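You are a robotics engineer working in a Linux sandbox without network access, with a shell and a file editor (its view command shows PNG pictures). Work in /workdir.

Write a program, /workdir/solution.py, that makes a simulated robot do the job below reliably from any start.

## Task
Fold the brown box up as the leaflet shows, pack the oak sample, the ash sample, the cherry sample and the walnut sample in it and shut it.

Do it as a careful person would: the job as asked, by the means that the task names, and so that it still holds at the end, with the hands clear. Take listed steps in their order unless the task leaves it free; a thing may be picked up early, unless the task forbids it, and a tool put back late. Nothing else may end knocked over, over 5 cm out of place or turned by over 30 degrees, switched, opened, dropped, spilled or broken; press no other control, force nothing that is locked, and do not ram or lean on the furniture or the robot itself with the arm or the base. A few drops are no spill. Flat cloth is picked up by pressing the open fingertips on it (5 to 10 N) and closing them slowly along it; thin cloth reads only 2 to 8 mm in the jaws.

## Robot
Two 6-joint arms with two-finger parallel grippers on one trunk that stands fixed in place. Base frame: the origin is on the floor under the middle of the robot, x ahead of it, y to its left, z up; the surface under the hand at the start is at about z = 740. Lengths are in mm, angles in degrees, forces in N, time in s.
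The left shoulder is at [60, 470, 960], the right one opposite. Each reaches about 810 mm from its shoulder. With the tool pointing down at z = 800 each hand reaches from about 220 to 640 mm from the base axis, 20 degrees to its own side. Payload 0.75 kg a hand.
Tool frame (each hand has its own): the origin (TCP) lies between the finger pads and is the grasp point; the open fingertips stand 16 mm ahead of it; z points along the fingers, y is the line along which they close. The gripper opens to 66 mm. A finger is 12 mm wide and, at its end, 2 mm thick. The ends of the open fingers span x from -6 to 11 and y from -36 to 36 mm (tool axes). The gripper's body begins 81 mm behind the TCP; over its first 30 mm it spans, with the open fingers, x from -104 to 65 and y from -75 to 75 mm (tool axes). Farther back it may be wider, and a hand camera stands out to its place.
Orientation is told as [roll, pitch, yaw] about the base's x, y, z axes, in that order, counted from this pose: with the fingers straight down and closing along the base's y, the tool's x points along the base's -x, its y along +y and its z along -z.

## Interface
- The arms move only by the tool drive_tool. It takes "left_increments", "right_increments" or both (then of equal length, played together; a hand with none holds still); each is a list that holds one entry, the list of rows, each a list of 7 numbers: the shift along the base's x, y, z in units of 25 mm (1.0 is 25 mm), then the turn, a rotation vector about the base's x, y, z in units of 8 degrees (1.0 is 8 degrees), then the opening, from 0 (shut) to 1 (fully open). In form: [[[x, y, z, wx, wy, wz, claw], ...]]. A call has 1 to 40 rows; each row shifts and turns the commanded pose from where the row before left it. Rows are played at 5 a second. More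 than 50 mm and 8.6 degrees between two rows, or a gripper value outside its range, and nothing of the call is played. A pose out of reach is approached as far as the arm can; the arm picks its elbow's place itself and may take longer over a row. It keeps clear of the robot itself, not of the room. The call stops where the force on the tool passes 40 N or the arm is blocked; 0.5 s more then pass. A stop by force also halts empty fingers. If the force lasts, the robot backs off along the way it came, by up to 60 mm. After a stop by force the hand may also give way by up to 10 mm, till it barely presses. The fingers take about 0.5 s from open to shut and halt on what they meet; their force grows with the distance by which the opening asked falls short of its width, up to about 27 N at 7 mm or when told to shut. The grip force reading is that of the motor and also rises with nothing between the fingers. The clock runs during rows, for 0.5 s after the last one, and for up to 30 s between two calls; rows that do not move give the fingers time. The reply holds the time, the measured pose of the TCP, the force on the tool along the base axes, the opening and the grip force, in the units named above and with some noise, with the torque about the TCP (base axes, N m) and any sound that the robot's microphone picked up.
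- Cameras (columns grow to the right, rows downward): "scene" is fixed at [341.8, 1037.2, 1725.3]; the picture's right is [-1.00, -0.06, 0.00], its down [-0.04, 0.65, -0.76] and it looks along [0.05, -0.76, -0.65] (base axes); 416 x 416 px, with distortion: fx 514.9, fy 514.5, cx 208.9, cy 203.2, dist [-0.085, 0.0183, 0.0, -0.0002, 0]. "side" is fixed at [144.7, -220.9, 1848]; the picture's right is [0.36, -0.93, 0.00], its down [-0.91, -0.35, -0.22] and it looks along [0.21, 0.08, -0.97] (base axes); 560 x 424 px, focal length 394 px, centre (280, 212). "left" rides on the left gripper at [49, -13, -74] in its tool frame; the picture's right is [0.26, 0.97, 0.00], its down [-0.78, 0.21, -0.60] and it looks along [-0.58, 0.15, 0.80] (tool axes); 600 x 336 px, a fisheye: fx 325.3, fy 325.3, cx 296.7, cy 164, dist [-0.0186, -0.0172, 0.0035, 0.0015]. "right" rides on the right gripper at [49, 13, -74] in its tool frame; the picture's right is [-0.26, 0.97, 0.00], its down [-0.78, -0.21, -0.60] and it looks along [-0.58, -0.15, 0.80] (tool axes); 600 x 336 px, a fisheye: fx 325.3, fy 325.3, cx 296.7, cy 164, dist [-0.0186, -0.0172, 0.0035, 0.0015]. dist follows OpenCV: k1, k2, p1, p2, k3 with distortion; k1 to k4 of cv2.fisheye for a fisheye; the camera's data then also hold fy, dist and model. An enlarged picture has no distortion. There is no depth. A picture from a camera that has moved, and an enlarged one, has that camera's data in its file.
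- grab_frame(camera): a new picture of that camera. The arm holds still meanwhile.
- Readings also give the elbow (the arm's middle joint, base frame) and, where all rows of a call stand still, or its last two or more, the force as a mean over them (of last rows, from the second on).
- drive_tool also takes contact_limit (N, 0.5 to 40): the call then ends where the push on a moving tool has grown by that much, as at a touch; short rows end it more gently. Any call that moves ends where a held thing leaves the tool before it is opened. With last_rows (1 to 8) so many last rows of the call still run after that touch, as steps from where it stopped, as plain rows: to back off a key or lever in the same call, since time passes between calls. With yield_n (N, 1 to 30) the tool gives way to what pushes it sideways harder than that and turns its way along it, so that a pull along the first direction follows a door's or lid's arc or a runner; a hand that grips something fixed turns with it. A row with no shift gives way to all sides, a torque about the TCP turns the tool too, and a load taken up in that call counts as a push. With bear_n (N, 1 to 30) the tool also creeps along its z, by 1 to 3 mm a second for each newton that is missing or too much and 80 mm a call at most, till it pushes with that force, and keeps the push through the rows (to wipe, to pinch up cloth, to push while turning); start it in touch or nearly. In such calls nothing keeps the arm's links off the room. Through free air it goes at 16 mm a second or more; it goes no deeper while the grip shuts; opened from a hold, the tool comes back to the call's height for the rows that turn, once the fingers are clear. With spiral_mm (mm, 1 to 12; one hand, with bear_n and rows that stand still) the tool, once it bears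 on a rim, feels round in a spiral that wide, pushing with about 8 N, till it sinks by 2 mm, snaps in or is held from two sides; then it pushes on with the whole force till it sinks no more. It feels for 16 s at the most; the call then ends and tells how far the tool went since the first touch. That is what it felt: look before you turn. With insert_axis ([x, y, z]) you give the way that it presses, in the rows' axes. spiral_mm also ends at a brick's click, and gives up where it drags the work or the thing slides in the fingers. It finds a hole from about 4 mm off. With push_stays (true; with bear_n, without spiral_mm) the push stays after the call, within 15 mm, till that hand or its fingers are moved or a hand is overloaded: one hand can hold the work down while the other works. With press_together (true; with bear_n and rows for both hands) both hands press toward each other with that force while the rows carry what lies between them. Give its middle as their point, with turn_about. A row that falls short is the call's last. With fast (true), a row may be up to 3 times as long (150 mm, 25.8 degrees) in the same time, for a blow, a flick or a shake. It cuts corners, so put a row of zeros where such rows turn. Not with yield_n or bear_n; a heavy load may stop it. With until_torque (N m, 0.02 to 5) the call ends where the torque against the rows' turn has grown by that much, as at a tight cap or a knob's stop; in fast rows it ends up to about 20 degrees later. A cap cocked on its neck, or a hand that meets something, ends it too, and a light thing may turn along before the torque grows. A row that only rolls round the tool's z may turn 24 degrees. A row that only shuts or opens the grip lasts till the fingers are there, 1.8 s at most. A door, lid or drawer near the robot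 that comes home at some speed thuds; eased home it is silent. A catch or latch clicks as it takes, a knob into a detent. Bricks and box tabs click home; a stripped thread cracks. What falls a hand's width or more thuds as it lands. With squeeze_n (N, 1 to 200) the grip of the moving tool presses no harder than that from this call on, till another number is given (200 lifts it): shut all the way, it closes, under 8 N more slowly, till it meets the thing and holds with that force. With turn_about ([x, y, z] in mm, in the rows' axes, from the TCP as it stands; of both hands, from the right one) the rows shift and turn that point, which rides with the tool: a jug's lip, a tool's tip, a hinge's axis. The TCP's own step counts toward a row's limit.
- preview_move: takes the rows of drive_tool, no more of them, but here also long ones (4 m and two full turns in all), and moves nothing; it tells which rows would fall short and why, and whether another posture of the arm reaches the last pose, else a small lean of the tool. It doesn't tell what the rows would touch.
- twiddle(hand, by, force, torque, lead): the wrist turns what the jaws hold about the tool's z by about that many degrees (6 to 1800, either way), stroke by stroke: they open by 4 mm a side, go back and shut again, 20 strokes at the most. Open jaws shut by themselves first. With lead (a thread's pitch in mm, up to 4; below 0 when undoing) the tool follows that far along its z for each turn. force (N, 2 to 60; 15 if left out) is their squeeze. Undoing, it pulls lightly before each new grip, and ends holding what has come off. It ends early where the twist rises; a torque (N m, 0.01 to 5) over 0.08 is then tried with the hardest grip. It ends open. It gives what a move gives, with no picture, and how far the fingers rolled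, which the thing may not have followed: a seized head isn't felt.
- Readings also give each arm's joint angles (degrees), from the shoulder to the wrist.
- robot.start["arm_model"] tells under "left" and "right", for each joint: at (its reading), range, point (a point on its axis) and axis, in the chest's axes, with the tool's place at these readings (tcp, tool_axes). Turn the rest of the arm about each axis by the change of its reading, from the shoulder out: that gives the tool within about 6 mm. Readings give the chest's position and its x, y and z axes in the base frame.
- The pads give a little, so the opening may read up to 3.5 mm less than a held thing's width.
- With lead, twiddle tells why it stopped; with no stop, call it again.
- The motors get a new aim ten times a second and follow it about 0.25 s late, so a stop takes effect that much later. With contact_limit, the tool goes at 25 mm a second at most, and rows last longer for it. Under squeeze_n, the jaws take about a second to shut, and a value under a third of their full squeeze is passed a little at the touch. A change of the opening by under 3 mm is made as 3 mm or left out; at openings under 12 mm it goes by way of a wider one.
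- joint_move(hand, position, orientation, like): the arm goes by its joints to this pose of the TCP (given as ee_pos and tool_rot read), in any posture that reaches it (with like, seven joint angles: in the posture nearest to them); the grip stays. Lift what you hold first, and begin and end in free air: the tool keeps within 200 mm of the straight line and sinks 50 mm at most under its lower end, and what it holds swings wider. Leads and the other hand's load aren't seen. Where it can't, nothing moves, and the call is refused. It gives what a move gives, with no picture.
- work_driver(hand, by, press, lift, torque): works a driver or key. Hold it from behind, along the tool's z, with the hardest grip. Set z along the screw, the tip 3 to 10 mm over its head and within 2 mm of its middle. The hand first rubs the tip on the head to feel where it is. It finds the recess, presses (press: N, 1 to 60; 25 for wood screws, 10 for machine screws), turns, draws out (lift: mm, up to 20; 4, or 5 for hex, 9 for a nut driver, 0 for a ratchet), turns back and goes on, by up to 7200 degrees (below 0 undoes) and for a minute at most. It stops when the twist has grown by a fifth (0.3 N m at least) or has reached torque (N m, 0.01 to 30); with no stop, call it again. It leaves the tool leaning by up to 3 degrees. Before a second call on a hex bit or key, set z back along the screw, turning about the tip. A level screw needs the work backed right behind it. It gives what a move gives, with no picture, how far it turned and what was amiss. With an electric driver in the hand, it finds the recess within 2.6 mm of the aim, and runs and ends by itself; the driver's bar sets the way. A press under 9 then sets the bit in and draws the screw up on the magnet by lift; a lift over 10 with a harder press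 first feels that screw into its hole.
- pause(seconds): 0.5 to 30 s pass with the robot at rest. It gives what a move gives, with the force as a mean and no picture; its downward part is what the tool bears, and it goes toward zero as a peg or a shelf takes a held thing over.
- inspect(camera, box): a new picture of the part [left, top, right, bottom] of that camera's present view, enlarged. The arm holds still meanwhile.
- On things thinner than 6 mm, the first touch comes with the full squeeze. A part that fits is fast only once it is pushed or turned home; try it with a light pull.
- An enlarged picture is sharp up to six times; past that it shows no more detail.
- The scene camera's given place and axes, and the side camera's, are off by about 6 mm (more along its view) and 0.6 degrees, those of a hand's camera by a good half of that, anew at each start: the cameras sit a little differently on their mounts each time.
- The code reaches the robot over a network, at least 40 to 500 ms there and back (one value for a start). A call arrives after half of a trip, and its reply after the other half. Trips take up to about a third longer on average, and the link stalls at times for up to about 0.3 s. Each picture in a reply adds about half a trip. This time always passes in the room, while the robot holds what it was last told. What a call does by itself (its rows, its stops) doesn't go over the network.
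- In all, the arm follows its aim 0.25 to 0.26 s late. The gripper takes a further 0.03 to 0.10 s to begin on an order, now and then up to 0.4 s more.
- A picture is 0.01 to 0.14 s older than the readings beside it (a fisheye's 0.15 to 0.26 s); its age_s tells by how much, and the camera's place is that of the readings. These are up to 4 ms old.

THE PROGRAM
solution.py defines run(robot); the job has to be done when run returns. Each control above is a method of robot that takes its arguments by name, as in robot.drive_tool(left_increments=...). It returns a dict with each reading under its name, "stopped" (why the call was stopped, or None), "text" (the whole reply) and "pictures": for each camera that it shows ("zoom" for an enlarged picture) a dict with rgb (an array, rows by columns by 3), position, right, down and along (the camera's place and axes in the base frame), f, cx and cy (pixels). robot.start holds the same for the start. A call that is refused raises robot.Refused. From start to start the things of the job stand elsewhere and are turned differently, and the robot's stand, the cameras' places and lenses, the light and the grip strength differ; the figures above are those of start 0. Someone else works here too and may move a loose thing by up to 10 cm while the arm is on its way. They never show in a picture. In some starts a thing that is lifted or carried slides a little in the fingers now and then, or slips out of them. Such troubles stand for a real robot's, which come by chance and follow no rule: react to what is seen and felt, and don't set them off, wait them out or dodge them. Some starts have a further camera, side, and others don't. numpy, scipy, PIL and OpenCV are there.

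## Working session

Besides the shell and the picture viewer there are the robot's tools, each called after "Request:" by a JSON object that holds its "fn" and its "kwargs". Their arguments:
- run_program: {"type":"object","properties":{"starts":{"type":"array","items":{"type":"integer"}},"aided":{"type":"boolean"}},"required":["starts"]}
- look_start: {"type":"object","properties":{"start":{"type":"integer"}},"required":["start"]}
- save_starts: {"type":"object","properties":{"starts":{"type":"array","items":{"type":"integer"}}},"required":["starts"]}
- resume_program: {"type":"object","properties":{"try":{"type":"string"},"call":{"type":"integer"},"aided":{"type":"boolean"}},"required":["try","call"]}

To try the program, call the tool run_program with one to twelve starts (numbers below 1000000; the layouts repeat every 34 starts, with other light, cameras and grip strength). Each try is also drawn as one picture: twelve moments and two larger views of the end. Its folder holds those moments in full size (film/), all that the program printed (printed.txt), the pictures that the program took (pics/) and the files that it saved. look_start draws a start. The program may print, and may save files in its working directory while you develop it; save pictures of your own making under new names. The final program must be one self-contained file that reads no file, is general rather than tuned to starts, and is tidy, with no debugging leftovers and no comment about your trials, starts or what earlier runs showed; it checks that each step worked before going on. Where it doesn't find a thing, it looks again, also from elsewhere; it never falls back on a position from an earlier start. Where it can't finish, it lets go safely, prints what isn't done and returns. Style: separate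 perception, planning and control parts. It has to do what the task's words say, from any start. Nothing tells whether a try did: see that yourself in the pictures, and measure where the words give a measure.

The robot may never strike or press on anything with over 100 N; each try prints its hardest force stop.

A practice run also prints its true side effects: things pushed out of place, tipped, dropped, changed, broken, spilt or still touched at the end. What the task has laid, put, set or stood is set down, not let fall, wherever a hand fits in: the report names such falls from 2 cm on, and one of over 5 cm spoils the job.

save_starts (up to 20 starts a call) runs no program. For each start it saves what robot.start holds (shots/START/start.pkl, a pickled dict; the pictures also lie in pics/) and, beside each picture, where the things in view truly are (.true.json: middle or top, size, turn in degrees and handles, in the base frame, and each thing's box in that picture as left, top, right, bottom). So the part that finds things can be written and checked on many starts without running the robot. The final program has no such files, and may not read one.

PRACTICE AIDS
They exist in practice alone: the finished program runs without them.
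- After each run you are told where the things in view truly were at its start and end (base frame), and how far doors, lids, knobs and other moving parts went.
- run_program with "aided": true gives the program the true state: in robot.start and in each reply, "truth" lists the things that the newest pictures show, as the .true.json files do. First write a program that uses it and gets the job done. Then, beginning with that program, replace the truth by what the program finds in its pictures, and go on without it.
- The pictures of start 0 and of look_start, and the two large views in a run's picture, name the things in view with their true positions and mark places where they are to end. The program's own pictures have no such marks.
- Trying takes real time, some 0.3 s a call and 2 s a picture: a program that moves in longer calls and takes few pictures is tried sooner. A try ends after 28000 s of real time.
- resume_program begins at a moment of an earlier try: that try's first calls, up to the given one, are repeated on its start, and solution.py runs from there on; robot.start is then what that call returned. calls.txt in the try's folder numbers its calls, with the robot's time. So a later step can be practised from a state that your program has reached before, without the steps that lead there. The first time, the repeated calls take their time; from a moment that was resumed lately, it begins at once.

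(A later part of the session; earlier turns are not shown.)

Request:
{"fn": "run_program", "kwargs": {"starts": [540643,319372,832026,558803,91168,291565,557616,336007,672269,652754,380653,790252]}}

```text
start 540643: the program ran to its end; ended at 499 s after 249 calls; force stops 3, the hardest at 44 N; side effects: none; picture: runs/074_start540643/film.png
truly, at the start (base frame, mm): brown box middle [366.0, -12.0, 741.0], turned -4.0 degrees; oak sample middle [249.0, 384.0, 750.0], turned 12.0 degrees; brown box inside top [366.0, -10.0, 743.0], turned -4.0 degrees; ash sample middle [355.0, -348.0, 750.0], turned 64.0 degrees; cherry sample middle [621.0, 335.0, 750.0], turned -127.0 degrees; walnut sample middle [545.0, -318.0, 750.0], turned -18.0 degrees; brown box lid middle [383.0, 216.0, 741.0], turned to 0.0 degrees (shut 90.0, open 0.0); brown box back wall middle [375.0, 105.0, 741.0], turned to -0.0 degrees (shut 90.0, open 0.0); brown box left lid wing middle [282.0, 227.0, 741.0], turned to 0.0 degrees (shut 90.0, open 0.0); brown box right lid wing middle [485.0, 212.0, 741.0], turned to 0.0 degrees (shut 90.0, open 0.0); brown box inner wall middle [353.0, -184.0, 741.0], turned to 0.0 degrees (shut 90.0, open 0.0); brown box left back ear middle [263.0, 113.0, 741.0], turned to 0.0 degrees (shut 90.0, open 0.0); brown box right back ear middle [486.0, 96.0, 741.0], turned to 0.0 degrees (shut 90.0, open 0.0); brown box wall top middle [355.0, -156.0, 741.0], turned to -0.0 degrees (shut 90.0, open 0.0); brown box front wall middle [357.0, -128.0, 741.0], turned to -0.0 degrees (shut 90.0, open 0.0); brown box lid flap middle [391.0, 323.0, 741.0], turned to 0.0 degrees (shut 90.0, open 0.0)
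truly, at the end (base frame, mm): brown box middle [420.0, -96.0, 741.0], turned 2.0 degrees; oak sample middle [311.0, 427.0, 750.0], turned 12.0 degrees; brown box inside top [420.0, -94.0, 743.0], turned 2.0 degrees; ash sample middle [409.0, -371.0, 750.0], turned 16.0 degrees; cherry sample middle [569.0, 423.0, 750.0], turned -126.0 degrees; walnut sample middle [545.0, -318.0, 750.0], turned -18.0 degrees; brown box wall top middle [423.0, -184.0, 792.0], turned to 83.8 degrees (shut 90.0, open 0.0); brown box inner wall middle [423.0, -180.0, 768.0], turned to 95.4 degrees (shut 90.0, open 0.0); brown box front wall middle [423.0, -188.0, 767.0], turned to 89.5 degrees (shut 90.0, open 0.0); brown box back wall middle [416.0, 21.0, 741.0], turned to -0.0 degrees (shut 90.0, open 0.0); brown box left front ear middle [366.0, -186.0, 766.0], turned to 89.6 degrees (shut 90.0, open 0.0); brown box right front ear middle [479.0, -182.0, 766.0], turned to 89.6 degrees (shut 90.0, open 0.0); brown box left back ear middle [321.0, 16.0, 767.0], turned to -18.0 degrees (shut 90.0, open 0.0); brown box right back ear middle [507.0, 23.0, 767.0], turned to -10.6 degrees (shut 90.0, open 0.0); brown box left side middle [333.0, -99.0, 767.0], turned to 90.4 degrees (shut 90.0, open 0.0); brown box right side middle [505.0, -93.0, 767.0], turned to 91.5 degrees (shut 90.0, open 0.0)
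truly, parts that move: brown box lid turns from 90 (shut) to 0 (open) degrees: 0 at the start, -0.5 to 1 on the way, 0.1 at the end; brown box back wall turns from 90 (shut) to 0 (open) degrees: -0 at the start, -0.3 to 5.9 on the way, -0 at the end; brown box left lid wing turns from 90 (shut) to 0 (open) degrees: 0 at the start, 0 to 0.3 on the way, 0.3 at the end; brown box right lid wing turns from 90 (shut) to 0 (open) degrees: 0 at the start, 0 to 0.5 on the way, 0.3 at the end; brown box inner wall turns from 90 (shut) to 0 (open) degrees: 0 at the start, -1.5 to 111 on the way, 95.4 at the end; brown box left back ear turns from 90 (shut) to 0 (open) degrees: 0 at the start, -38.8 to 0.2 on the way, -18 at the end; brown box right back ear turns from 90 (shut) to 0 (open) degrees: 0 at the start, -33.3 to 0.2 on the way, -10.6 at the end; brown box wall top turns from 90 (shut) to 0 (open) degrees: -0 at the start, -0 to 113.5 on the way, 83.8 at the end
While rolling the front wall over: stopped in row 6 (left hand): the force on the tool passed its limit at 42 N (the readings are from after the stop); the commanded pose is now the measured one.
While rolling the front wall over: stopped in row 2 (left hand): the force on the tool passed its limit at 44 N (the readings are from after the stop); the commanded pose is now the measured one.
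While rolling the front wall over: stopped in row 2 (left hand): the force on the tool passed its limit at 44 N (the readings are from after the stop); the commanded pose is now the measured one.
Not done: rolling the front wall over, locking its tabs, folding the far wing, folding the near wing, folding the flap, folding the far back ear, folding the near back ear, raising the back wall, packing the oak sample, packing the ash sample, packing the cherry sample, packing the walnut sample, counting the samples, shutting the box.

start 319372: the program ran to its end; ended at 842 s after 389 calls; force stops 0; side effects: none; picture: runs/074_start319372/film.png
truly, at the start (base frame, mm): brown box middle [390.0, -76.0, 741.0], turned 33.0 degrees; oak sample middle [450.0, 372.0, 750.0], turned -30.0 degrees; brown box inside top [389.0, -75.0, 743.0], turned 33.0 degrees; ash sample middle [406.0, -419.0, 750.0], turned -89.0 degrees; cherry sample middle [628.0, 273.0, 750.0], turned 168.0 degrees; walnut sample middle [540.0, -530.0, 750.0], turned 91.0 degrees; brown box left front ear middle [359.0, -235.0, 741.0], turned to -0.0 degrees (shut 90.0, open 0.0); brown box front wall middle [453.0, -175.0, 741.0], turned to -0.0 degrees (shut 90.0, open 0.0); brown box back wall middle [328.0, 22.0, 741.0], turned to -0.0 degrees (shut 90.0, open 0.0); brown box wall top middle [468.0, -199.0, 741.0], turned to -0.0 degrees (shut 90.0, open 0.0); brown box lid middle [268.0, 116.0, 741.0], turned to -0.0 degrees (shut 90.0, open 0.0); brown box right back ear middle [422.0, 82.0, 741.0], turned to 0.0 degrees (shut 90.0, open 0.0); brown box inner wall middle [483.0, -222.0, 741.0], turned to -0.0 degrees (shut 90.0, open 0.0); brown box right lid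 wing middle [352.0, 174.0, 741.0], turned to 0.0 degrees (shut 90.0, open 0.0); brown box left side middle [296.0, -136.0, 741.0], turned to 0.0 degrees (shut 90.0, open 0.0); brown box left lid wing middle [180.0, 64.0, 741.0], turned to 0.0 degrees (shut 90.0, open 0.0)
truly, at the end (base frame, mm): brown box middle [396.0, -64.0, 741.0], turned 2.0 degrees; cherry sample middle [363.0, -16.0, 753.0], turned 92.0 degrees; walnut sample middle [366.0, -98.0, 753.0], turned -88.0 degrees; brown box wall top middle [399.0, -152.0, 792.0], turned to 88.5 degrees (shut 90.0, open 0.0); brown box lid flap middle [398.0, -144.0, 771.0], turned to 87.1 degrees (shut 90.0, open 0.0); brown box front wall middle [399.0, -156.0, 767.0], turned to 89.4 degrees (shut 90.0, open 0.0); brown box inner wall middle [399.0, -148.0, 767.0], turned to 90.7 degrees (shut 90.0, open 0.0); brown box left front ear middle [341.0, -154.0, 767.0], turned to 89.6 degrees (shut 90.0, open 0.0); brown box lid middle [396.0, -57.0, 791.0], turned to 92.5 degrees (shut 90.0, open 0.0); brown box right lid wing middle [474.0, -58.0, 772.0], turned to 101.3 degrees (shut 90.0, open 0.0); brown box left lid wing middle [317.0, -62.0, 772.0], turned to 98.9 degrees (shut 90.0, open 0.0); brown box right side middle [483.0, -61.0, 767.0], turned to 89.3 degrees (shut 90.0, open 0.0); brown box left side middle [309.0, -66.0, 767.0], turned to 89.3 degrees (shut 90.0, open 0.0); brown box back wall middle [393.0, 29.0, 767.0], turned to 87.5 degrees (shut 90.0, open 0.0); brown box left back ear middle [335.0, 23.0, 767.0], turned to 89.5 degrees (shut 90.0, open 0.0); leaflet middle [753.0, -45.0, 873.0], turned -78.0 degrees
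truly, parts that move: brown box left front ear turns from 90 (shut) to 0 (open) degrees: -0 at the start, -24.2 to 140.2 on the way, 89.6 at the end; brown box front wall turns from 90 (shut) to 0 (open) degrees: -0 at the start, -0.2 to 90.5 on the way, 89.4 at the end; brown box back wall turns from 90 (shut) to 0 (open) degrees: -0 at the start, -0.2 to 90.5 on the way, 87.5 at the end; brown box wall top turns from 90 (shut) to 0 (open) degrees: -0 at the start, -0 to 109.7 on the way, 88.5 at the end; brown box lid turns from 90 (shut) to 0 (open) degrees: -0 at the start, -0.9 to 92.5 on the way, 92.5 at the end; brown box right back ear turns from 90 (shut) to 0 (open) degrees: 0 at the start, -30.5 to 152.5 on the way, 89.4 at the end; brown box inner wall turns from 90 (shut) to 0 (open) degrees: -0 at the start, -1.5 to 111.6 on the way, 90.7 at the end; brown box right lid wing turns from 90 (shut) to 0 (open) degrees: 0 at the start, 0 to 172 on the way, 101.3 at the end
The box is folded, packed and shut.

start 832026: the program ran to its end; ended at 854 s after 392 calls; force stops 0; side effects: none; picture: runs/074_start832026/film.png
truly, at the start (base frame, mm): brown box middle [450.0, -97.0, 741.0], turned 5.0 degrees; oak sample middle [505.0, 351.0, 750.0], turned 35.0 degrees; brown box inside top [450.0, -95.0, 743.0], turned 5.0 degrees; ash sample middle [458.0, -366.0, 750.0], turned -133.0 degrees; cherry sample middle [684.0, 271.0, 750.0], turned 161.0 degrees; walnut sample middle [675.0, -394.0, 750.0], turned 98.0 degrees; brown box left lid wing middle [327.0, 124.0, 741.0], turned to 0.0 degrees (shut 90.0, open 0.0); brown box left back ear middle [328.0, 8.0, 741.0], turned to 0.0 degrees (shut 90.0, open 0.0);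 brown box lid middle [429.0, 130.0, 741.0], turned to 0.0 degrees (shut 90.0, open 0.0); brown box back wall middle [439.0, 19.0, 741.0], turned to -0.0 degrees (shut 90.0, open 0.0); brown box lid flap middle [419.0, 237.0, 741.0], turned to 0.0 degrees (shut 90.0, open 0.0); brown box right lid wing middle [530.0, 143.0, 741.0], turned to 0.0 degrees (shut 90.0, open 0.0); brown box left side middle [339.0, -107.0, 741.0], turned to 0.0 degrees (shut 90.0, open 0.0); brown box right back ear middle [550.0, 29.0, 741.0], turned to 0.0 degrees (shut 90.0, open 0.0); brown box left front ear middle [350.0, -224.0, 741.0], turned to -0.0 degrees (shut 90.0, open 0.0); brown box front wall middle [461.0, -213.0, 741.0], turned to -0.0 degrees (shut 90.0, open 0.0)
truly, at the end (base frame, mm): brown box middle [409.0, -65.0, 741.0], turned 2.0 degrees; cherry sample middle [377.0, -14.0, 753.0], turned 92.0 degrees; walnut sample middle [379.0, -98.0, 753.0], turned -89.0 degrees; brown box wall top middle [412.0, -153.0, 792.0], turned to 89.3 degrees (shut 90.0, open 0.0); brown box lid flap middle [411.0, -145.0, 768.0], turned to 86.4 degrees (shut 90.0, open 0.0); brown box front wall middle [412.0, -157.0, 767.0], turned to 89.4 degrees (shut 90.0, open 0.0); brown box inner wall middle [411.0, -149.0, 767.0], turned to 89.9 degrees (shut 90.0, open 0.0); brown box lid middle [408.0, -58.0, 790.0], turned to 93.3 degrees (shut 90.0, open 0.0); brown box right lid wing middle [487.0, -58.0, 771.0], turned to 101.5 degrees (shut 90.0, open 0.0); brown box left lid wing middle [330.0, -63.0, 771.0], turned to 100.0 degrees (shut 90.0, open 0.0); brown box right side middle [495.0, -62.0, 767.0], turned to 89.4 degrees (shut 90.0, open 0.0); brown box left side middle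 [322.0, -68.0, 767.0], turned to 89.4 degrees (shut 90.0, open 0.0); brown box back wall middle [406.0, 28.0, 767.0], turned to 87.6 degrees (shut 90.0, open 0.0); brown box left back ear middle [347.0, 22.0, 767.0], turned to 89.5 degrees (shut 90.0, open 0.0); leaflet middle [796.0, -3.0, 873.0], turned -78.0 degrees
truly, parts that move: brown box left lid wing turns from 90 (shut) to 0 (open) degrees: 0 at the start, 0 to 170.2 on the way, 100 at the end; brown box left back ear turns from 90 (shut) to 0 (open) degrees: 0 at the start, -27.9 to 153.6 on the way, 89.5 at the end; brown box lid turns from 90 (shut) to 0 (open) degrees: 0 at the start, -0.9 to 93.3 on the way, 93.3 at the end; brown box back wall turns from 90 (shut) to 0 (open) degrees: -0 at the start, -0.4 to 90.5 on the way, 87.6 at the end; brown box lid flap turns from 90 (shut) to 0 (open) degrees: 0 at the start, 0 to 109 on the way, 86.4 at the end; brown box right lid wing turns from 90 (shut) to 0 (open) degrees: 0 at the start, 0 to 172 on the way, 101.5 at the end; brown box left side turns from 90 (shut) to 0 (open) degrees: 0 at the start, 0 to 146.6 on the way, 89.4 at the end; brown box right back ear turns from 90 (shut) to 0 (open) degrees: 0 at the start, -29.3 to 153.5 on the way, 89.5 at the end
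The box is folded, packed and shut.

start 558803: the program ran to its end; ended at 959 s after 407 calls; force stops 0; side effects: none; picture: runs/074_start558803/film.png
truly, at the start (base frame, mm): brown box middle [474.0, -86.0, 741.0], turned 23.0 degrees; oak sample middle [425.0, 358.0, 750.0], turned -84.0 degrees; brown box inside top [474.0, -84.0, 743.0], turned 23.0 degrees; ash sample middle [641.0, -370.0, 750.0], turned 140.0 degrees; cherry sample middle [611.0, 168.0, 750.0], turned 174.0 degrees; walnut sample middle [272.0, -443.0, 750.0], turned 115.0 degrees; brown box left lid wing middle [290.0, 87.0, 741.0], turned to 0.0 degrees (shut 90.0, open 0.0); brown box left back ear middle [326.0, -23.0, 741.0], turned to 0.0 degrees (shut 90.0, open 0.0); brown box left front ear middle [418.0, -238.0, 741.0], turned to -0.0 degrees (shut 90.0, open 0.0); brown box lid middle [385.0, 124.0, 741.0], turned to 0.0 degrees (shut 90.0, open 0.0); brown box left side middle [372.0, -130.0, 741.0], turned to 0.0 degrees (shut 90.0, open 0.0); brown box back wall middle [428.0, 22.0, 741.0], turned to -0.0 degrees (shut 90.0, open 0.0); brown box lid flap middle [343.0, 222.0, 741.0], turned to 0.0 degrees (shut 90.0, open 0.0); brown box front wall middle [520.0, -193.0, 741.0], turned to -0.0 degrees (shut 90.0, open 0.0); brown box wall top middle [532.0, -219.0, 741.0], turned to -0.0 degrees (shut 90.0, open 0.0); brown box inner wall middle [543.0, -245.0, 741.0], turned to 0.0 degrees (shut 90.0, open 0.0)
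truly, at the end (base frame, mm): cherry sample middle [382.0, -15.0, 753.0], turned 94.0 degrees; walnut sample middle [387.0, -98.0, 753.0], turned 94.0 degrees; brown box wall top middle [421.0, -151.0, 791.0], turned to 93.9 degrees (shut 90.0, open 0.0); brown box front wall middle [421.0, -155.0, 767.0], turned to 89.5 degrees (shut 90.0, open 0.0); brown box lid flap middle [420.0, -143.0, 768.0], turned to 86.2 degrees (shut 90.0, open 0.0); brown box inner wall middle [421.0, -147.0, 766.0], turned to 85.3 degrees (shut 90.0, open 0.0); brown box lid middle [415.0, -56.0, 790.0], turned to 93.5 degrees (shut 90.0, open 0.0); brown box right lid wing middle [493.0, -54.0, 771.0], turned to 101.3 degrees (shut 90.0, open 0.0); brown box left lid wing middle [336.0, -64.0, 770.0], turned to 98.2 degrees (shut 90.0, open 0.0); brown box right side middle [502.0, -58.0, 767.0], turned to 89.7 degrees (shut 90.0, open 0.0); brown box left side middle [329.0, -68.0, 767.0], turned to 89.7 degrees (shut 90.0, open 0.0); brown box back wall middle [410.0, 30.0, 767.0], turned to 87.6 degrees (shut 90.0, open 0.0); leaflet middle [795.0, -58.0, 873.0], turned -84.0 degrees
truly, parts that move: brown box left lid wing turns from 90 (shut) to 0 (open) degrees: 0 at the start, 0 to 166.7 on the way, 98.2 at the end; brown box left back ear turns from 90 (shut) to 0 (open) degrees: 0 at the start, -55.1 to 155 on the way, 89.4 at the end; brown box left front ear turns from 90 (shut) to 0 (open) degrees: -0 at the start, -55.2 to 142.2 on the way, 89.6 at the end; brown box lid turns from 90 (shut) to 0 (open) degrees: 0 at the start, -0.9 to 93.5 on the way, 93.5 at the end; brown box left side turns from 90 (shut) to 0 (open) degrees: 0 at the start, 0 to 153.8 on the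 way, 89.7 at the end; brown box back wall turns from 90 (shut) to 0 (open) degrees: -0 at the start, -0.2 to 90.5 on the way, 87.6 at the end; brown box lid flap turns from 90 (shut) to 0 (open) degrees: 0 at the start, 0 to 108 on the way, 86.2 at the end; brown box front wall turns from 90 (shut) to 0 (open) degrees: -0 at the start, -0.3 to 90.5 on the way, 89.5 at the end
The box is folded, packed and shut.

start 91168: the program ran to its end; ended at 904 s after 418 calls; force stops 0; side effects: none; picture: runs/074_start91168/film.png
truly, at the start (base frame, mm): brown box middle [419.0, -121.0, 741.0], turned 12.0 degrees; oak sample middle [430.0, 376.0, 750.0], turned -134.0 degrees; brown box inside top [419.0, -119.0, 743.0], turned 12.0 degrees; ash sample middle [352.0, -419.0, 750.0], turned 23.0 degrees; cherry sample middle [501.0, 247.0, 750.0], turned -27.0 degrees; walnut sample middle [526.0, -366.0, 750.0], turned 126.0 degrees; brown box lid middle [372.0, 102.0, 741.0], turned to 0.0 degrees (shut 90.0, open 0.0); brown box left lid wing middle [272.0, 84.0, 741.0], turned to 0.0 degrees (shut 90.0, open 0.0); brown box back wall middle [395.0, -7.0, 741.0], turned to -0.0 degrees (shut 90.0, open 0.0); brown box inner wall middle [455.0, -290.0, 741.0], turned to 0.0 degrees (shut 90.0, open 0.0); brown box wall top middle [449.0, -263.0, 741.0], turned to -0.0 degrees (shut 90.0, open 0.0); brown box left back ear middle [286.0, -31.0, 741.0], turned to 0.0 degrees (shut 90.0, open 0.0); brown box front wall middle [444.0, -235.0, 741.0], turned to -0.0 degrees (shut 90.0, open 0.0); brown box right lid wing middle [470.0, 127.0, 741.0], turned to 0.0 degrees (shut 90.0, open 0.0); brown box lid flap middle [350.0, 207.0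, 741.0], turned to 0.0 degrees (shut 90.0, open 0.0); brown box left front ear middle [335.0, -259.0, 741.0], turned to -0.0 degrees (shut 90.0, open 0.0)
truly, at the end (base frame, mm): brown box middle [408.0, -67.0, 741.0], turned 2.0 degrees; brown box inside top [408.0, -65.0, 743.0], turned 2.0 degrees; cherry sample middle [375.0, -14.0, 753.0], turned -88.0 degrees; walnut sample middle [378.0, -101.0, 753.0], turned -89.0 degrees; brown box wall top middle [411.0, -156.0, 792.0], turned to 90.0 degrees (shut 90.0, open 0.0); brown box front wall middle [411.0, -159.0, 767.0], turned to 89.4 degrees (shut 90.0, open 0.0); brown box inner wall middle [410.0, -152.0, 767.0], turned to 89.2 degrees (shut 90.0, open 0.0); brown box lid flap middle [410.0, -147.0, 765.0], turned to 85.4 degrees (shut 90.0, open 0.0); brown box lid middle [408.0, -60.0, 788.0], turned to 94.3 degrees (shut 90.0, open 0.0); brown box right lid wing middle [486.0, -60.0, 769.0], turned to 101.7 degrees (shut 90.0, open 0.0); brown box left lid wing middle [330.0, -65.0, 769.0], turned to 101.3 degrees (shut 90.0, open 0.0); brown box right side middle [494.0, -64.0, 767.0], turned to 89.6 degrees (shut 90.0, open 0.0); brown box left side middle [321.0, -70.0, 767.0], turned to 89.6 degrees (shut 90.0, open 0.0); brown box back wall middle [405.0, 26.0, 767.0], turned to 87.7 degrees (shut 90.0, open 0.0); brown box right back ear middle [464.0, 23.0, 767.0], turned to 89.4 degrees (shut 90.0, open 0.0); leaflet middle [711.0, -70.0, 873.0], turned -98.0 degrees
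truly, parts that move: brown box lid turns from 90 (shut) to 0 (open) degrees: 0 at the start, -0.8 to 94.3 on the way, 94.3 at the end; brown box left lid wing turns from 90 (shut) to 0 (open) degrees: 0 at the start, 0 to 172 on the way, 101.3 at the end; brown box back wall turns from 90 (shut) to 0 (open) degrees: -0 at the start, -0.2 to 90.5 on the way, 87.7 at the end; brown box inner wall turns from 90 (shut) to 0 (open) degrees: 0 at the start, -0.1 to 111.6 on the way, 89.2 at the end; brown box wall top turns from 90 (shut) to 0 (open) degrees: -0 at the start, -0 to 108.5 on the way, 90 at the end; brown box left back ear turns from 90 (shut) to 0 (open) degrees: 0 at the start, -27.9 to 154.3 on the way, 89.5 at the end; brown box front wall turns from 90 (shut) to 0 (open) degrees: -0 at the start, -0.2 to 90.5 on the way, 89.4 at the end; brown box right lid wing turns from 90 (shut) to 0 (open) degrees: 0 at the start, 0 to 172 on the way, 101.7 at the end
The box is folded, packed and shut.

start 291565: the program ran to its end; ended at 883 s after 404 calls; force stops 0; side effects: none; picture: runs/074_start291565/film.png
truly, at the start (base frame, mm): brown box middle [390.0, -102.0, 741.0], turned 34.0 degrees; oak sample middle [505.0, 102.0, 750.0], turned 122.0 degrees; brown box inside top [389.0, -101.0, 743.0], turned 34.0 degrees; ash sample middle [361.0, -427.0, 750.0], turned -108.0 degrees; cherry sample middle [466.0, 262.0, 750.0], turned 76.0 degrees; walnut sample middle [464.0, -467.0, 750.0], turned 170.0 degrees; brown box back wall middle [325.0, -5.0, 741.0], turned to -0.0 degrees (shut 90.0, open 0.0); brown box lid middle [263.0, 88.0, 741.0], turned to 0.0 degrees (shut 90.0, open 0.0); brown box left lid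 wing middle [177.0, 34.0, 741.0], turned to 0.0 degrees (shut 90.0, open 0.0); brown box left back ear middle [233.0, -68.0, 741.0], turned to 0.0 degrees (shut 90.0, open 0.0); brown box right lid wing middle [346.0, 147.0, 741.0], turned to 0.0 degrees (shut 90.0, open 0.0); brown box right back ear middle [418.0, 56.0, 741.0], turned to 0.0 degrees (shut 90.0, open 0.0); brown box left front ear middle [362.0, -262.0, 741.0], turned to -0.0 degrees (shut 90.0, open 0.0); brown box left side middle [297.0, -164.0, 741.0], turned to 0.0 degrees (shut 90.0, open 0.0); brown box lid flap middle [204.0, 176.0, 741.0], turned to 0.0 degrees (shut 90.0, open 0.0); brown box front wall middle [455.0, -199.0, 741.0], turned to -0.0 degrees (shut 90.0, open 0.0)
truly, at the end (base frame, mm): cherry sample middle [360.0, -19.0, 753.0], turned 91.0 degrees; walnut sample middle [365.0, -106.0, 753.0], turned -89.0 degrees; brown box wall top middle [395.0, -157.0, 792.0], turned to 88.4 degrees (shut 90.0, open 0.0); brown box lid flap middle [395.0, -149.0, 770.0], turned to 87.0 degrees (shut 90.0, open 0.0); brown box front wall middle [395.0, -161.0, 767.0], turned to 89.4 degrees (shut 90.0, open 0.0); brown box inner wall middle [395.0, -154.0, 767.0], turned to 90.8 degrees (shut 90.0, open 0.0); brown box lid middle [394.0, -62.0, 791.0], turned to 92.7 degrees (shut 90.0, open 0.0); brown box right lid wing middle [472.0, -64.0, 772.0], turned to 101.2 degrees (shut 90.0, open 0.0); brown box left lid wing middle [314.0, -66.0, 772.0], turned to 97.5 degrees (shut 90.0, open 0.0); brown box right side middle [481.0, -68.0, 767.0], turned to 89.8 degrees (shut 90.0, open 0.0); brown box left side middle [307.0, -70.0, 767.0], turned to 89.3 degrees (shut 90.0, open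 0.0); brown box back wall middle [393.0, 24.0, 767.0], turned to 87.5 degrees (shut 90.0, open 0.0); leaflet middle [694.0, -49.0, 873.0], turned -82.0 degrees
truly, parts that move: brown box back wall turns from 90 (shut) to 0 (open) degrees: -0 at the start, -0.2 to 90.5 on the way, 87.5 at the end; brown box lid turns from 90 (shut) to 0 (open) degrees: 0 at the start, -0.9 to 92.7 on the way, 92.7 at the end; brown box left lid wing turns from 90 (shut) to 0 (open) degrees: 0 at the start, 0 to 166.5 on the way, 97.5 at the end; brown box left back ear turns from 90 (shut) to 0 (open) degrees: 0 at the start, -27.9 to 152.4 on the way, 89.4 at the end; brown box right lid wing turns from 90 (shut) to 0 (open) degrees: 0 at the start, -0.1 to 172 on the way, 101.2 at the end; brown box right back ear turns from 90 (shut) to 0 (open) degrees: 0 at the start, -72.3 to 153.1 on the way, 89.4 at the end; brown box left front ear turns from 90 (shut) to 0 (open) degrees: -0 at the start, -27.9 to 139.4 on the way, 89.6 at the end; brown box left side turns from 90 (shut) to 0 (open) degrees: 0 at the start, 0 to 146.9 on the way, 89.3 at the end
The box is folded, packed and shut.

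start 557616: the program ran to its end; ended at 1138 s after 533 calls; force stops 0; side effects: none; picture: runs/074_start557616/film.png
truly, at the start (base frame, mm): brown box middle [340.0, -103.0, 741.0], turned -12.0 degrees; oak sample middle [594.0, 124.0, 750.0], turned 124.0 degrees; brown box inside top [340.0, -101.0, 743.0], turned -12.0 degrees; ash sample middle [544.0, -293.0, 750.0], turned -76.0 degrees; cherry sample middle [605.0, 392.0, 750.0], turned -151.0 degrees; walnut sample middle [423.0, -435.0, 750.0], turned 93.0 degrees; brown box right front ear middle [426.0, -240.0, 741.0], turned to -0.0 degrees (shut 90.0, open 0.0); brown box left back ear middle [254.0, 33.0, 741.0], turned to 0.0 degrees (shut 90.0, open 0.0); brown box wall top middle [311.0, -245.0, 741.0], turned to -0.0 degrees (shut 90.0, open 0.0); brown box inner wall middle [305.0, -272.0, 741.0], turned to 0.0 degrees (shut 90.0, open 0.0); brown box front wall middle [316.0, -217.0, 741.0], turned to -0.0 degrees (shut 90.0, open 0.0); brown box left lid wing middle [287.0, 144.0, 741.0], turned to 0.0 degrees (shut 90.0, open 0.0); brown box back wall middle [363.0, 12.0, 741.0], turned to -0.0 degrees (shut 90.0, open 0.0); brown box lid middle [386.0, 121.0, 741.0], turned to 0.0 degrees (shut 90.0, open 0.0); brown box right side middle [449.0, -125.0, 741.0], turned to 0.0 degrees (shut 90.0, open 0.0); brown box left side middle [231.0, -80.0, 741.0], turned to 0.0 degrees (shut 90.0, open 0.0)
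truly, at the end (base frame, mm): brown box middle [403.0, -74.0, 741.0], turned 1.0 degrees; oak sample middle [435.0, -27.0, 753.0], turned 90.0 degrees; ash sample middle [435.0, -107.0, 753.0], turned -89.0 degrees; cherry sample middle [371.0, -23.0, 753.0], turned 90.0 degrees; brown box wall top middle [405.0, -163.0, 792.0], turned to 90.0 degrees (shut 90.0, open 0.0); brown box lid flap middle [405.0, -155.0, 772.0], turned to 89.7 degrees (shut 90.0, open 0.0); brown box front wall middle [406.0, -166.0, 767.0], turned to 89.4 degrees (shut 90.0, open 0.0); brown box inner wall middle [405.0, -159.0, 767.0], turned to 89.2 degrees (shut 90.0, open 0.0); brown box left front ear middle [348.0, -164.0, 767.0], turned to 89.6 degrees (shut 90.0, open 0.0); brown box lid middle [403.0, -69.0, 792.0], turned to 90.3 degrees (shut 90.0, open 0.0); brown box left lid wing middle [303.0, -74.0, 798.0], turned to -18.6 degrees (shut 90.0, open 0.0); brown box right lid wing middle [481.0, -70.0, 773.0], turned to 102.0 degrees (shut 90.0, open 0.0); brown box left side middle [316.0, -76.0, 767.0], turned to 89.2 degrees (shut 90.0, open 0.0); brown box right side middle [490.0, -72.0, 767.0], turned to 90.5 degrees (shut 90.0, open 0.0); brown box back wall middle [401.0, 18.0, 767.0], turned to 89.3 degrees (shut 90.0, open 0.0); brown box right back ear middle [459.0, 16.0, 766.0], turned to 89.6 degrees (shut 90.0, open 0.0)
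truly, parts that move: brown box right front ear turns from 90 (shut) to 0 (open) degrees: -0 at the start, -18.9 to 150.5 on the way, 89.6 at the end; brown box left back ear turns from 90 (shut) to 0 (open) degrees: 0 at the start, -26.7 to 149.4 on the way, 89.5 at the end; brown box wall top turns from 90 (shut) to 0 (open) degrees: -0 at the start, -0 to 105.6 on the way, 90 at the end; brown box inner wall turns from 90 (shut) to 0 (open) degrees: 0 at the start, -1.5 to 121.6 on the way, 89.2 at the end; brown box front wall turns from 90 (shut) to 0 (open) degrees: -0 at the start, -0.2 to 90.6 on the way, 89.4 at the end; brown box left lid wing turns from 90 (shut) to 0 (open) degrees: 0 at the start, -18.6 to 91 on the way, -18.6 at the end; brown box back wall turns from 90 (shut) to 0 (open) degrees: -0 at the start, -0.4 to 90.7 on the way, 89.3 at the end; brown box lid turns from 90 (shut) to 0 (open) degrees: 0 at the start, -1.1 to 90.6 on the way, 90.3 at the end
While folding the far back ear: a pose is out of reach.
While shutting the box: the lid's wings do not go in.
While shutting the box: the box has moved.
The box is folded, packed and shut.

start 336007: the program ran to its end; ended at 889 s after 392 calls; force stops 0; side effects: none; picture: runs/074_start336007/film.png
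truly, at the start (base frame, mm): brown box middle [305.0, -5.0, 741.0], turned 7.0 degrees; oak sample middle [401.0, 526.0, 750.0], turned 88.0 degrees; brown box inside top [304.0, -4.0, 743.0], turned 7.0 degrees; ash sample middle [462.0, -395.0, 750.0], turned 28.0 degrees; cherry sample middle [517.0, 313.0, 750.0], turned 80.0 degrees; walnut sample middle [386.0, -243.0, 750.0], turned -167.0 degrees; brown box wall top middle [321.0, -150.0, 741.0], turned to -0.0 degrees (shut 90.0, open 0.0); brown box front wall middle [318.0, -121.0, 741.0], turned to -0.0 degrees (shut 90.0, open 0.0); brown box inner wall middle [325.0, -177.0, 741.0], turned to 0.0 degrees (shut 90.0, open 0.0); brown box back wall middle [291.0, 111.0, 741.0], turned to -0.0 degrees (shut 90.0, open 0.0); brown box lid middle [278.0, 221.0, 741.0], turned to 0.0 degrees (shut 90.0, open 0.0); brown box right back ear middle [402.0, 123.0, 741.0], turned to 0.0 degrees (shut 90.0, open 0.0); brown box right lid wing middle [379.0, 236.0, 741.0], turned to 0.0 degrees (shut 90.0, open 0.0); brown box right front ear middle [429.0, -109.0, 741.0], turned to -0.0 degrees (shut 90.0, open 0.0); brown box left front ear middle [207.0, -135.0, 741.0], turned to -0.0 degrees (shut 90.0, open 0.0); brown box left lid wing middle [177.0, 213.0, 741.0], turned to 0.0 degrees (shut 90.0, open 0.0)
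truly, at the end (base frame, mm): brown box middle [401.0, -68.0, 741.0], turned 1.0 degrees; brown box inside top [401.0, -66.0, 743.0], turned 1.0 degrees; cherry sample middle [371.0, -21.0, 753.0], turned 90.0 degrees; walnut sample middle [372.0, -104.0, 753.0], turned -90.0 degrees; brown box wall top middle [402.0, -156.0, 792.0], turned to 90.4 degrees (shut 90.0, open 0.0); brown box lid flap middle [402.0, -148.0, 768.0], turned to 86.4 degrees (shut 90.0, open 0.0); brown box front wall middle [402.0, -160.0, 767.0], turned to 89.4 degrees (shut 90.0, open 0.0); brown box inner wall middle [402.0, -153.0, 767.0], turned to 88.8 degrees (shut 90.0, open 0.0); brown box lid middle [401.0, -61.0, 790.0], turned to 93.3 degrees (shut 90.0, open 0.0); brown box right lid wing middle [479.0, -63.0, 771.0], turned to 101.6 degrees (shut 90.0, open 0.0); brown box left lid wing middle [323.0, -65.0, 771.0], turned to 100.1 degrees (shut 90.0, open 0.0); brown box right side middle [488.0, -67.0, 767.0], turned to 89.4 degrees (shut 90.0, open 0.0); brown box left side middle [314.0, -69.0, 767.0], turned to 89.4 degrees (shut 90.0, open 0.0); brown box back wall middle [400.0, 25.0, 767.0], turned to 87.6 degrees (shut 90.0, open 0.0); leaflet middle [701.0, 64.0, 873.0], turned -93.0 degrees
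truly, parts that move: brown box wall top turns from 90 (shut) to 0 (open) degrees: -0 at the start, -0 to 112.6 on the way, 90.4 at the end; brown box front wall turns from 90 (shut) to 0 (open) degrees: -0 at the start, -0.3 to 90.5 on the way, 89.4 at the end; brown box inner wall turns from 90 (shut) to 0 (open) degrees: 0 at the start, -1.5 to 111.1 on the way, 88.8 at the end; brown box back wall turns from 90 (shut) to 0 (open) degrees: -0 at the start, -0.4 to 90.5 on the way, 87.6 at the end; brown box lid turns from 90 (shut) to 0 (open) degrees: 0 at the start, -0.9 to 93.3 on the way, 93.3 at the end; brown box right back ear turns from 90 (shut) to 0 (open) degrees: 0 at the start, -43.2 to 150.2 on the way, 89.4 at the end; brown box right lid wing turns from 90 (shut) to 0 (open) degrees: 0 at the start, 0 to 172 on the way, 101.6 at the end; brown box right front ear turns from 90 (shut) to 0 (open) degrees: -0 at the start, -43.2 to 146.9 on the way, 89.6 at the end
The box is folded, packed and shut.

start 672269: the program ran to its end; ended at 880 s after 417 calls; force stops 0; side effects: none; picture: runs/074_start672269/film.png
truly, at the start (base frame, mm): brown box middle [348.0, 35.0, 741.0], turned 37.0 degrees; oak sample middle [425.0, 321.0, 750.0], turned -89.0 degrees; brown box inside top [347.0, 36.0, 743.0], turned 37.0 degrees; ash sample middle [614.0, -209.0, 750.0], turned 74.0 degrees; cherry sample middle [422.0, 453.0, 750.0], turned -13.0 degrees; walnut sample middle [277.0, -235.0, 750.0], turned -31.0 degrees; brown box right back ear middle [368.0, 194.0, 741.0], turned to 0.0 degrees (shut 90.0, open 0.0); brown box right lid wing middle [290.0, 281.0, 741.0], turned to 0.0 degrees (shut 90.0, open 0.0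); brown box back wall middle [278.0, 128.0, 741.0], turned to -0.0 degrees (shut 90.0, open 0.0); brown box lid middle [211.0, 217.0, 741.0], turned to 0.0 degrees (shut 90.0, open 0.0); brown box right side middle [437.0, 102.0, 741.0], turned to 0.0 degrees (shut 90.0, open 0.0); brown box left side middle [259.0, -32.0, 741.0], turned to 0.0 degrees (shut 90.0, open 0.0); brown box left front ear middle [329.0, -126.0, 741.0], turned to -0.0 degrees (shut 90.0, open 0.0); brown box lid flap middle [147.0, 303.0, 741.0], turned to 0.0 degrees (shut 90.0, open 0.0); brown box left back ear middle [189.0, 61.0, 741.0], turned to 0.0 degrees (shut 90.0, open 0.0); brown box front wall middle [418.0, -59.0, 741.0], turned to -0.0 degrees (shut 90.0, open 0.0)
truly, at the end (base frame, mm): brown box middle [393.0, -75.0, 741.0], turned 1.0 degrees; cherry sample middle [361.0, -27.0, 753.0], turned -89.0 degrees; walnut sample middle [362.0, -108.0, 753.0], turned 92.0 degrees; brown box wall top middle [394.0, -164.0, 792.0], turned to 81.8 degrees (shut 90.0, open 0.0); brown box lid flap middle [394.0, -156.0, 770.0], turned to 87.0 degrees (shut 90.0, open 0.0); brown box inner wall middle [394.0, -160.0, 768.0], turned to 97.3 degrees (shut 90.0, open 0.0); brown box front wall middle [394.0, -167.0, 767.0], turned to 89.5 degrees (shut 90.0, open 0.0); brown box lid middle [393.0, -68.0, 791.0], turned to 92.7 degrees (shut 90.0, open 0.0); brown box right lid wing middle [472.0, -71.0, 772.0], turned to 100.7 degrees (shut 90.0, open 0.0); brown box left lid wing middle [315.0, -72.0, 772.0], turned to 99.8 degrees (shut 90.0, open 0.0); brown box right side middle [480.0, -75.0, 767.0], turned to 89.3 degrees (shut 90.0, open 0.0); brown box left side middle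 [307.0, -76.0, 767.0], turned to 89.3 degrees (shut 90.0, open 0.0); brown box back wall middle [393.0, 17.0, 767.0], turned to 87.6 degrees (shut 90.0, open 0.0); leaflet middle [718.0, 138.0, 873.0], turned -97.0 degrees
truly, parts that move: brown box right back ear turns from 90 (shut) to 0 (open) degrees: 0 at the start, -29.7 to 154.3 on the way, 89.6 at the end; brown box right lid wing turns from 90 (shut) to 0 (open) degrees: 0 at the start, -0.1 to 172 on the way, 100.7 at the end; brown box back wall turns from 90 (shut) to 0 (open) degrees: -0 at the start, -0.2 to 90.5 on the way, 87.6 at the end; brown box lid turns from 90 (shut) to 0 (open) degrees: 0 at the start, -0.9 to 92.7 on the way, 92.7 at the end; brown box right side turns from 90 (shut) to 0 (open) degrees: 0 at the start, 0 to 147.3 on the way, 89.3 at the end; brown box left side turns from 90 (shut) to 0 (open) degrees: 0 at the start, 0 to 146.6 on the way, 89.3 at the end; brown box left front ear turns from 90 (shut) to 0 (open) degrees: -0 at the start, -27.9 to 139.3 on the way, 89.6 at the end; brown box lid flap turns from 90 (shut) to 0 (open) degrees: 0 at the start, 0 to 106.1 on the way, 87 at the end
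The box is folded, packed and shut.

start 652754: the program ran to its end; ended at 887 s after 400 calls; force stops 0; side effects: none; picture: runs/074_start652754/film.png
truly, at the start (base frame, mm): brown box middle [371.0, -105.0, 741.0], turned 26.0 degrees; oak sample middle [509.0, 161.0, 750.0], turned 95.0 degrees; brown box inside top [370.0, -103.0, 743.0], turned 26.0 degrees; ash sample middle [315.0, -425.0, 750.0], turned 21.0 degrees; cherry sample middle [439.0, 236.0, 750.0], turned -94.0 degrees; walnut sample middle [412.0, -473.0, 750.0], turned 107.0 degrees; brown box back wall middle [320.0, 1.0, 741.0], turned to -0.0 degrees (shut 90.0, open 0.0); brown box right back ear middle [421.0, 49.0, 741.0], turned to 0.0 degrees (shut 90.0, open 0.0); brown box lid middle [272.0, 101.0, 741.0], turned to 0.0 degrees (shut 90.0, open 0.0); brown box right lid wing middle [362.0, 148.0, 741.0], turned to 0.0 degrees (shut 90.0, open 0.0); brown box inner wall middle [446.0, -260.0, 741.0], turned to 0.0 degrees (shut 90.0, open 0.0); brown box wall top middle [434.0, -235.0, 741.0], turned to -0.0 degrees (shut 90.0, open 0.0); brown box front wall middle [421.0, -210.0, 741.0], turned to -0.0 degrees (shut 90.0, open 0.0); brown box left front ear middle [321.0, -259.0, 741.0], turned to -0.0 degrees (shut 90.0, open 0.0); brown box left back ear middle [220.0, -48.0, 741.0], turned to 0.0 degrees (shut 90.0, open 0.0); brown box right side middle [471.0, -56.0, 741.0], turned to 0.0 degrees (shut 90.0, open 0.0)
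truly, at the end (base frame, mm): brown box middle [397.0, -63.0, 741.0], turned 3.0 degrees; cherry sample middle [364.0, -18.0, 753.0], turned -87.0 degrees; walnut sample middle [368.0, -98.0, 753.0], turned -87.0 degrees; brown box wall top middle [402.0, -152.0, 791.0], turned to 91.7 degrees (shut 90.0, open 0.0); brown box lid flap middle [402.0, -143.0, 770.0], turned to 86.8 degrees (shut 90.0, open 0.0); brown box front wall middle [402.0, -155.0, 767.0], turned to 89.4 degrees (shut 90.0, open 0.0); brown box inner wall middle [402.0, -148.0, 767.0], turned to 87.5 degrees (shut 90.0, open 0.0); brown box lid middle [397.0, -56.0, 791.0], turned to 92.9 degrees (shut 90.0, open 0.0); brown box right lid wing middle [475.0, -55.0, 772.0], turned to 101.6 degrees (shut 90.0, open 0.0); brown box left lid wing middle [319.0, -63.0, 772.0], turned to 99.7 degrees (shut 90.0, open 0.0); brown box right side middle [484.0, -59.0, 767.0], turned to 89.4 degrees (shut 90.0, open 0.0); brown box left side middle [311.0, -68.0, 767.0], turned to 89.4 degrees (shut 90.0, open 0.0); brown box back wall middle [393.0, 29.0, 767.0], turned to 87.6 degrees (shut 90.0, open 0.0); leaflet middle [688.0, -220.0, 873.0], turned -107.0 degrees
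truly, parts that move: brown box back wall turns from 90 (shut) to 0 (open) degrees: -0 at the start, -0.2 to 90.5 on the way, 87.6 at the end; brown box right back ear turns from 90 (shut) to 0 (open) degrees: 0 at the start, -37.9 to 155.9 on the way, 89.4 at the end; brown box lid turns from 90 (shut) to 0 (open) degrees: 0 at the start, -1 to 92.9 on the way, 92.9 at the end; brown box right lid wing turns from 90 (shut) to 0 (open) degrees: 0 at the start, 0 to 172 on the way, 101.6 at the end; brown box inner wall turns from 90 (shut) to 0 (open) degrees: 0 at the start, -0.3 to 106.9 on the way, 87.5 at the end; brown box wall top turns from 90 (shut) to 0 (open) degrees: -0 at the start, -0 to 111.6 on the way, 91.7 at the end; brown box front wall turns from 90 (shut) to 0 (open) degrees: -0 at the start, -0.2 to 90.5 on the way, 89.4 at the end; brown box left front ear turns from 90 (shut) to 0 (open) degrees: -0 at the start, -28.1 to 140.5 on the way, 89.6 at the end
The box is folded, packed and shut.

start 380653: the program ran to its end; ended at 887 s after 407 calls; force stops 0; side effects: none; picture: runs/074_start380653/film.png
truly, at the start (base frame, mm): brown box middle [393.0, -3.0, 741.0], turned 21.0 degrees; oak sample middle [568.0, 213.0, 750.0], turned 174.0 degrees; brown box inside top [392.0, -2.0, 743.0], turned 21.0 degrees; ash sample middle [603.0, -230.0, 750.0], turned -170.0 degrees; cherry sample middle [547.0, 346.0, 750.0], turned -14.0 degrees; walnut sample middle [449.0, -476.0, 750.0], turned 105.0 degrees; brown box back wall middle [352.0, 106.0, 741.0], turned to -0.0 degrees (shut 90.0, open 0.0); brown box left front ear middle [330.0, -152.0, 741.0], turned to -0.0 degrees (shut 90.0, open 0.0);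 brown box lid middle [313.0, 210.0, 741.0], turned to 0.0 degrees (shut 90.0, open 0.0); brown box left back ear middle [248.0, 66.0, 741.0], turned to 0.0 degrees (shut 90.0, open 0.0); brown box right back ear middle [456.0, 145.0, 741.0], turned to 0.0 degrees (shut 90.0, open 0.0); brown box left lid wing middle [216.0, 178.0, 741.0], turned to 0.0 degrees (shut 90.0, open 0.0); brown box left side middle [288.0, -42.0, 741.0], turned to 0.0 degrees (shut 90.0, open 0.0); brown box front wall middle [434.0, -113.0, 741.0], turned to -0.0 degrees (shut 90.0, open 0.0); brown box wall top middle [444.0, -139.0, 741.0], turned to -0.0 degrees (shut 90.0, open 0.0); brown box right lid wing middle [406.0, 249.0, 741.0], turned to 0.0 degrees (shut 90.0, open 0.0)
truly, at the end (base frame, mm): cherry sample middle [369.0, -18.0, 753.0], turned -87.0 degrees; walnut sample middle [373.0, -100.0, 753.0], turned -88.0 degrees; brown box wall top middle [407.0, -153.0, 792.0], turned to 86.5 degrees (shut 90.0, open 0.0); brown box lid flap middle [407.0, -145.0, 771.0], turned to 87.1 degrees (shut 90.0, open 0.0); brown box inner wall middle [407.0, -149.0, 767.0], turned to 92.6 degrees (shut 90.0, open 0.0); brown box front wall middle [407.0, -156.0, 767.0], turned to 89.4 degrees (shut 90.0, open 0.0); brown box lid middle [403.0, -57.0, 791.0], turned to 92.5 degrees (shut 90.0, open 0.0); brown box right lid wing middle [481.0, -57.0, 772.0], turned to 101.5 degrees (shut 90.0, open 0.0); brown box left lid wing middle [325.0, -64.0, 772.0], turned to 99.6 degrees (shut 90.0, open 0.0); brown box right side middle [490.0, -61.0, 767.0], turned to 89.3 degrees (shut 90.0, open 0.0); brown box left side middle [317.0, -68.0, 767.0], turned to 89.3 degrees (shut 90.0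, open 0.0); brown box back wall middle [399.0, 28.0, 767.0], turned to 87.5 degrees (shut 90.0, open 0.0); leaflet middle [776.0, -18.0, 873.0], turned -94.0 degrees
truly, parts that move: brown box back wall turns from 90 (shut) to 0 (open) degrees: -0 at the start, -0.3 to 90.5 on the way, 87.5 at the end; brown box left front ear turns from 90 (shut) to 0 (open) degrees: -0 at the start, -27 to 142.7 on the way, 89.6 at the end; brown box lid turns from 90 (shut) to 0 (open) degrees: 0 at the start, -0.9 to 92.5 on the way, 92.5 at the end; brown box left back ear turns from 90 (shut) to 0 (open) degrees: 0 at the start, -27 to 150 on the way, 89.5 at the end; brown box right back ear turns from 90 (shut) to 0 (open) degrees: 0 at the start, -29.1 to 152.3 on the way, 89.5 at the end; brown box left lid wing turns from 90 (shut) to 0 (open) degrees: 0 at the start, 0 to 169.9 on the way, 99.6 at the end; brown box left side turns from 90 (shut) to 0 (open) degrees: 0 at the start, 0 to 146 on the way, 89.3 at the end; brown box front wall turns from 90 (shut) to 0 (open) degrees: -0 at the start, -0.3 to 90.5 on the way, 89.4 at the end
The box is folded, packed and shut.

start 790252: the program ran to its end; ended at 859 s after 412 calls; force stops 0; side effects: none; picture: runs/074_start790252/film.png
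truly, at the start (base frame, mm): brown box middle [278.0, -26.0, 741.0], turned 21.0 degrees; oak sample middle [391.0, 287.0, 750.0], turned 174.0 degrees; brown box inside top [278.0, -24.0, 743.0], turned 21.0 degrees; ash sample middle [391.0, -287.0, 750.0], turned 38.0 degrees; cherry sample middle [391.0, 395.0, 750.0], turned -99.0 degrees; walnut sample middle [509.0, -309.0, 750.0], turned -69.0 degrees; brown box wall top middle [330.0, -162.0, 741.0], turned to -0.0 degrees (shut 90.0, open 0.0); brown box front wall middle [320.0, -135.0, 741.0], turned to -0.0 degrees (shut 90.0, open 0.0); brown box right back ear middle [342.0, 122.0, 741.0], turned to 0.0 degrees (shut 90.0, open 0.0); brown box inner wall middle [340.0, -188.0, 741.0], turned to -0.0 degrees (shut 90.0, open 0.0); brown box right lid wing middle [292.0, 227.0, 741.0], turned to 0.0 degrees (shut 90.0, open 0.0); brown box left front ear middle [216.0, -175.0, 741.0], turned to -0.0 degrees (shut 90.0, open 0.0); brown box back wall middle [237.0, 83.0, 741.0], turned to -0.0 degrees (shut 90.0, open 0.0); brown box lid middle [198.0, 188.0, 741.0], turned to -0.0 degrees (shut 90.0, open 0.0); brown box right front ear middle [424.0, -96.0, 741.0], turned to -0.0 degrees (shut 90.0, open 0.0); brown box right side middle [383.0, 14.0, 741.0], turned to 0.0 degrees (shut 90.0, open 0.0)
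truly, at the end (base frame, mm): brown box middle [398.0, -58.0, 741.0], turned 3.0 degrees; cherry sample middle [362.0, -10.0, 753.0], turned -87.0 degrees; walnut sample middle [368.0, -93.0, 753.0], turned 93.0 degrees; brown box wall top middle [402.0, -147.0, 791.0], turned to 91.5 degrees (shut 90.0, open 0.0); brown box lid flap middle [402.0, -138.0, 768.0], turned to 86.3 degrees (shut 90.0, open 0.0); brown box front wall middle [402.0, -150.0, 767.0], turned to 89.4 degrees (shut 90.0, open 0.0); brown box inner wall middle [402.0, -143.0, 767.0], turned to 87.7 degrees (shut 90.0, open 0.0); brown box lid middle [397.0, -51.0, 790.0], turned to 93.4 degrees (shut 90.0, open 0.0); brown box right lid wing middle [476.0, -50.0, 771.0], turned to 101.4 degrees (shut 90.0, open 0.0); brown box left lid wing middle [319.0, -58.0, 771.0], turned to 99.3 degrees (shut 90.0, open 0.0); brown box right side middle [484.0, -54.0, 767.0], turned to 89.6 degrees (shut 90.0, open 0.0); brown box left side middle [311.0, -63.0, 767.0], turned to 89.4 degrees (shut 90.0, open 0.0); brown box back wall middle [393.0, 34.0, 767.0], turned to 87.6 degrees (shut 90.0, open 0.0); leaflet middle [688.0, 0.0, 873.0], turned -91.0 degrees
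truly, parts that move: brown box wall top turns from 90 (shut) to 0 (open) degrees: -0 at the start, -0 to 114.5 on the way, 91.5 at the end; brown box front wall turns from 90 (shut) to 0 (open) degrees: -0 at the start, -0.2 to 90.5 on the way, 89.4 at the end; brown box right back ear turns from 90 (shut) to 0 (open) degrees: 0 at the start, -41.8 to 151.6 on the way, 89.4 at the end; brown box inner wall turns from 90 (shut) to 0 (open) degrees: -0 at the start, -1.5 to 110 on the way, 87.7 at the end; brown box right lid wing turns from 90 (shut) to 0 (open) degrees: 0 at the start, -0.1 to 172 on the way, 101.4 at the end; brown box left front ear turns from 90 (shut) to 0 (open) degrees: -0 at the start, -21.7 to 142.6 on the way, 89.6 at the end; brown box back wall turns from 90 (shut) to 0 (open) degrees: -0 at the start, -0.2 to 90.5 on the way, 87.6 at the end; brown box lid turns from 90 (shut) to 0 (open) degrees: -0 at the start, -0.9 to 93.4 on the way, 93.4 at the end
The box is folded, packed and shut.
```

```bash
cd /workdir && cp solution.py solution_run74.py; cp -r src src_bak_run74; ls runs/074_start540643; sed -n 1,3p runs/074_start540643/calls.txt; sed -n 195,250p runs/074_start540643/calls.txt | cut -c1-200
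```

```text
calls.txt
film
film.png
pics
printed.txt
solution.py
1 0.1 s grab_frame
2 0.3 s grab_frame
3 0.5 s grab_frame
195 406.0 s drive_tool
196 410.1 s drive_tool
197 410.2 s grab_frame
198 410.4 s grab_frame
199 410.6 s grab_frame
200 415.6 s drive_tool
201 416.8 s drive_tool
202 417.8 s drive_tool
203 418.9 s drive_tool
204 419.9 s drive_tool
205 421.5 s drive_tool
206 424.8 s drive_tool
207 427.2 s drive_tool
208 428.2 s drive_tool
209 430.7 s drive_tool
210 432.3 s drive_tool
211 433.6 s drive_tool
212 434.6 s drive_tool
213 435.6 s drive_tool
214 438.4 s drive_tool
215 441.2 s drive_tool
216 443.2 s drive_tool
217 444.5 s drive_tool
218 445.7 s drive_tool
219 446.9 s drive_tool
220 448.2 s drive_tool
221 450.5 s drive_tool
222 451.5 s drive_tool
223 452.6 s drive_tool
224 454.2 s drive_tool
225 456.0 s drive_tool
226 457.2 s drive_tool
227 459.1 s drive_tool
228 464.6 s drive_tool
229 468.2 s drive_tool
230 468.3 s grab_frame
231 468.5 s grab_frame
232 468.7 s grab_frame
233 473.9 s drive_tool
234 475.3 s drive_tool
235 476.3 s drive_tool
236 477.9 s drive_tool
237 481.2 s drive_tool
238 483.6 s drive_tool
239 484.6 s drive_tool
240 487.1 s drive_tool
241 488.7 s drive_tool
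242 489.9 s drive_tool
243 491.0 s drive_tool
244 491.9 s drive_tool
245 492.9 s drive_tool
246 494.5 s drive_tool
247 496.5 s drive_tool
248 497.5 s drive_tool
249 498.9 s drive_tool
```

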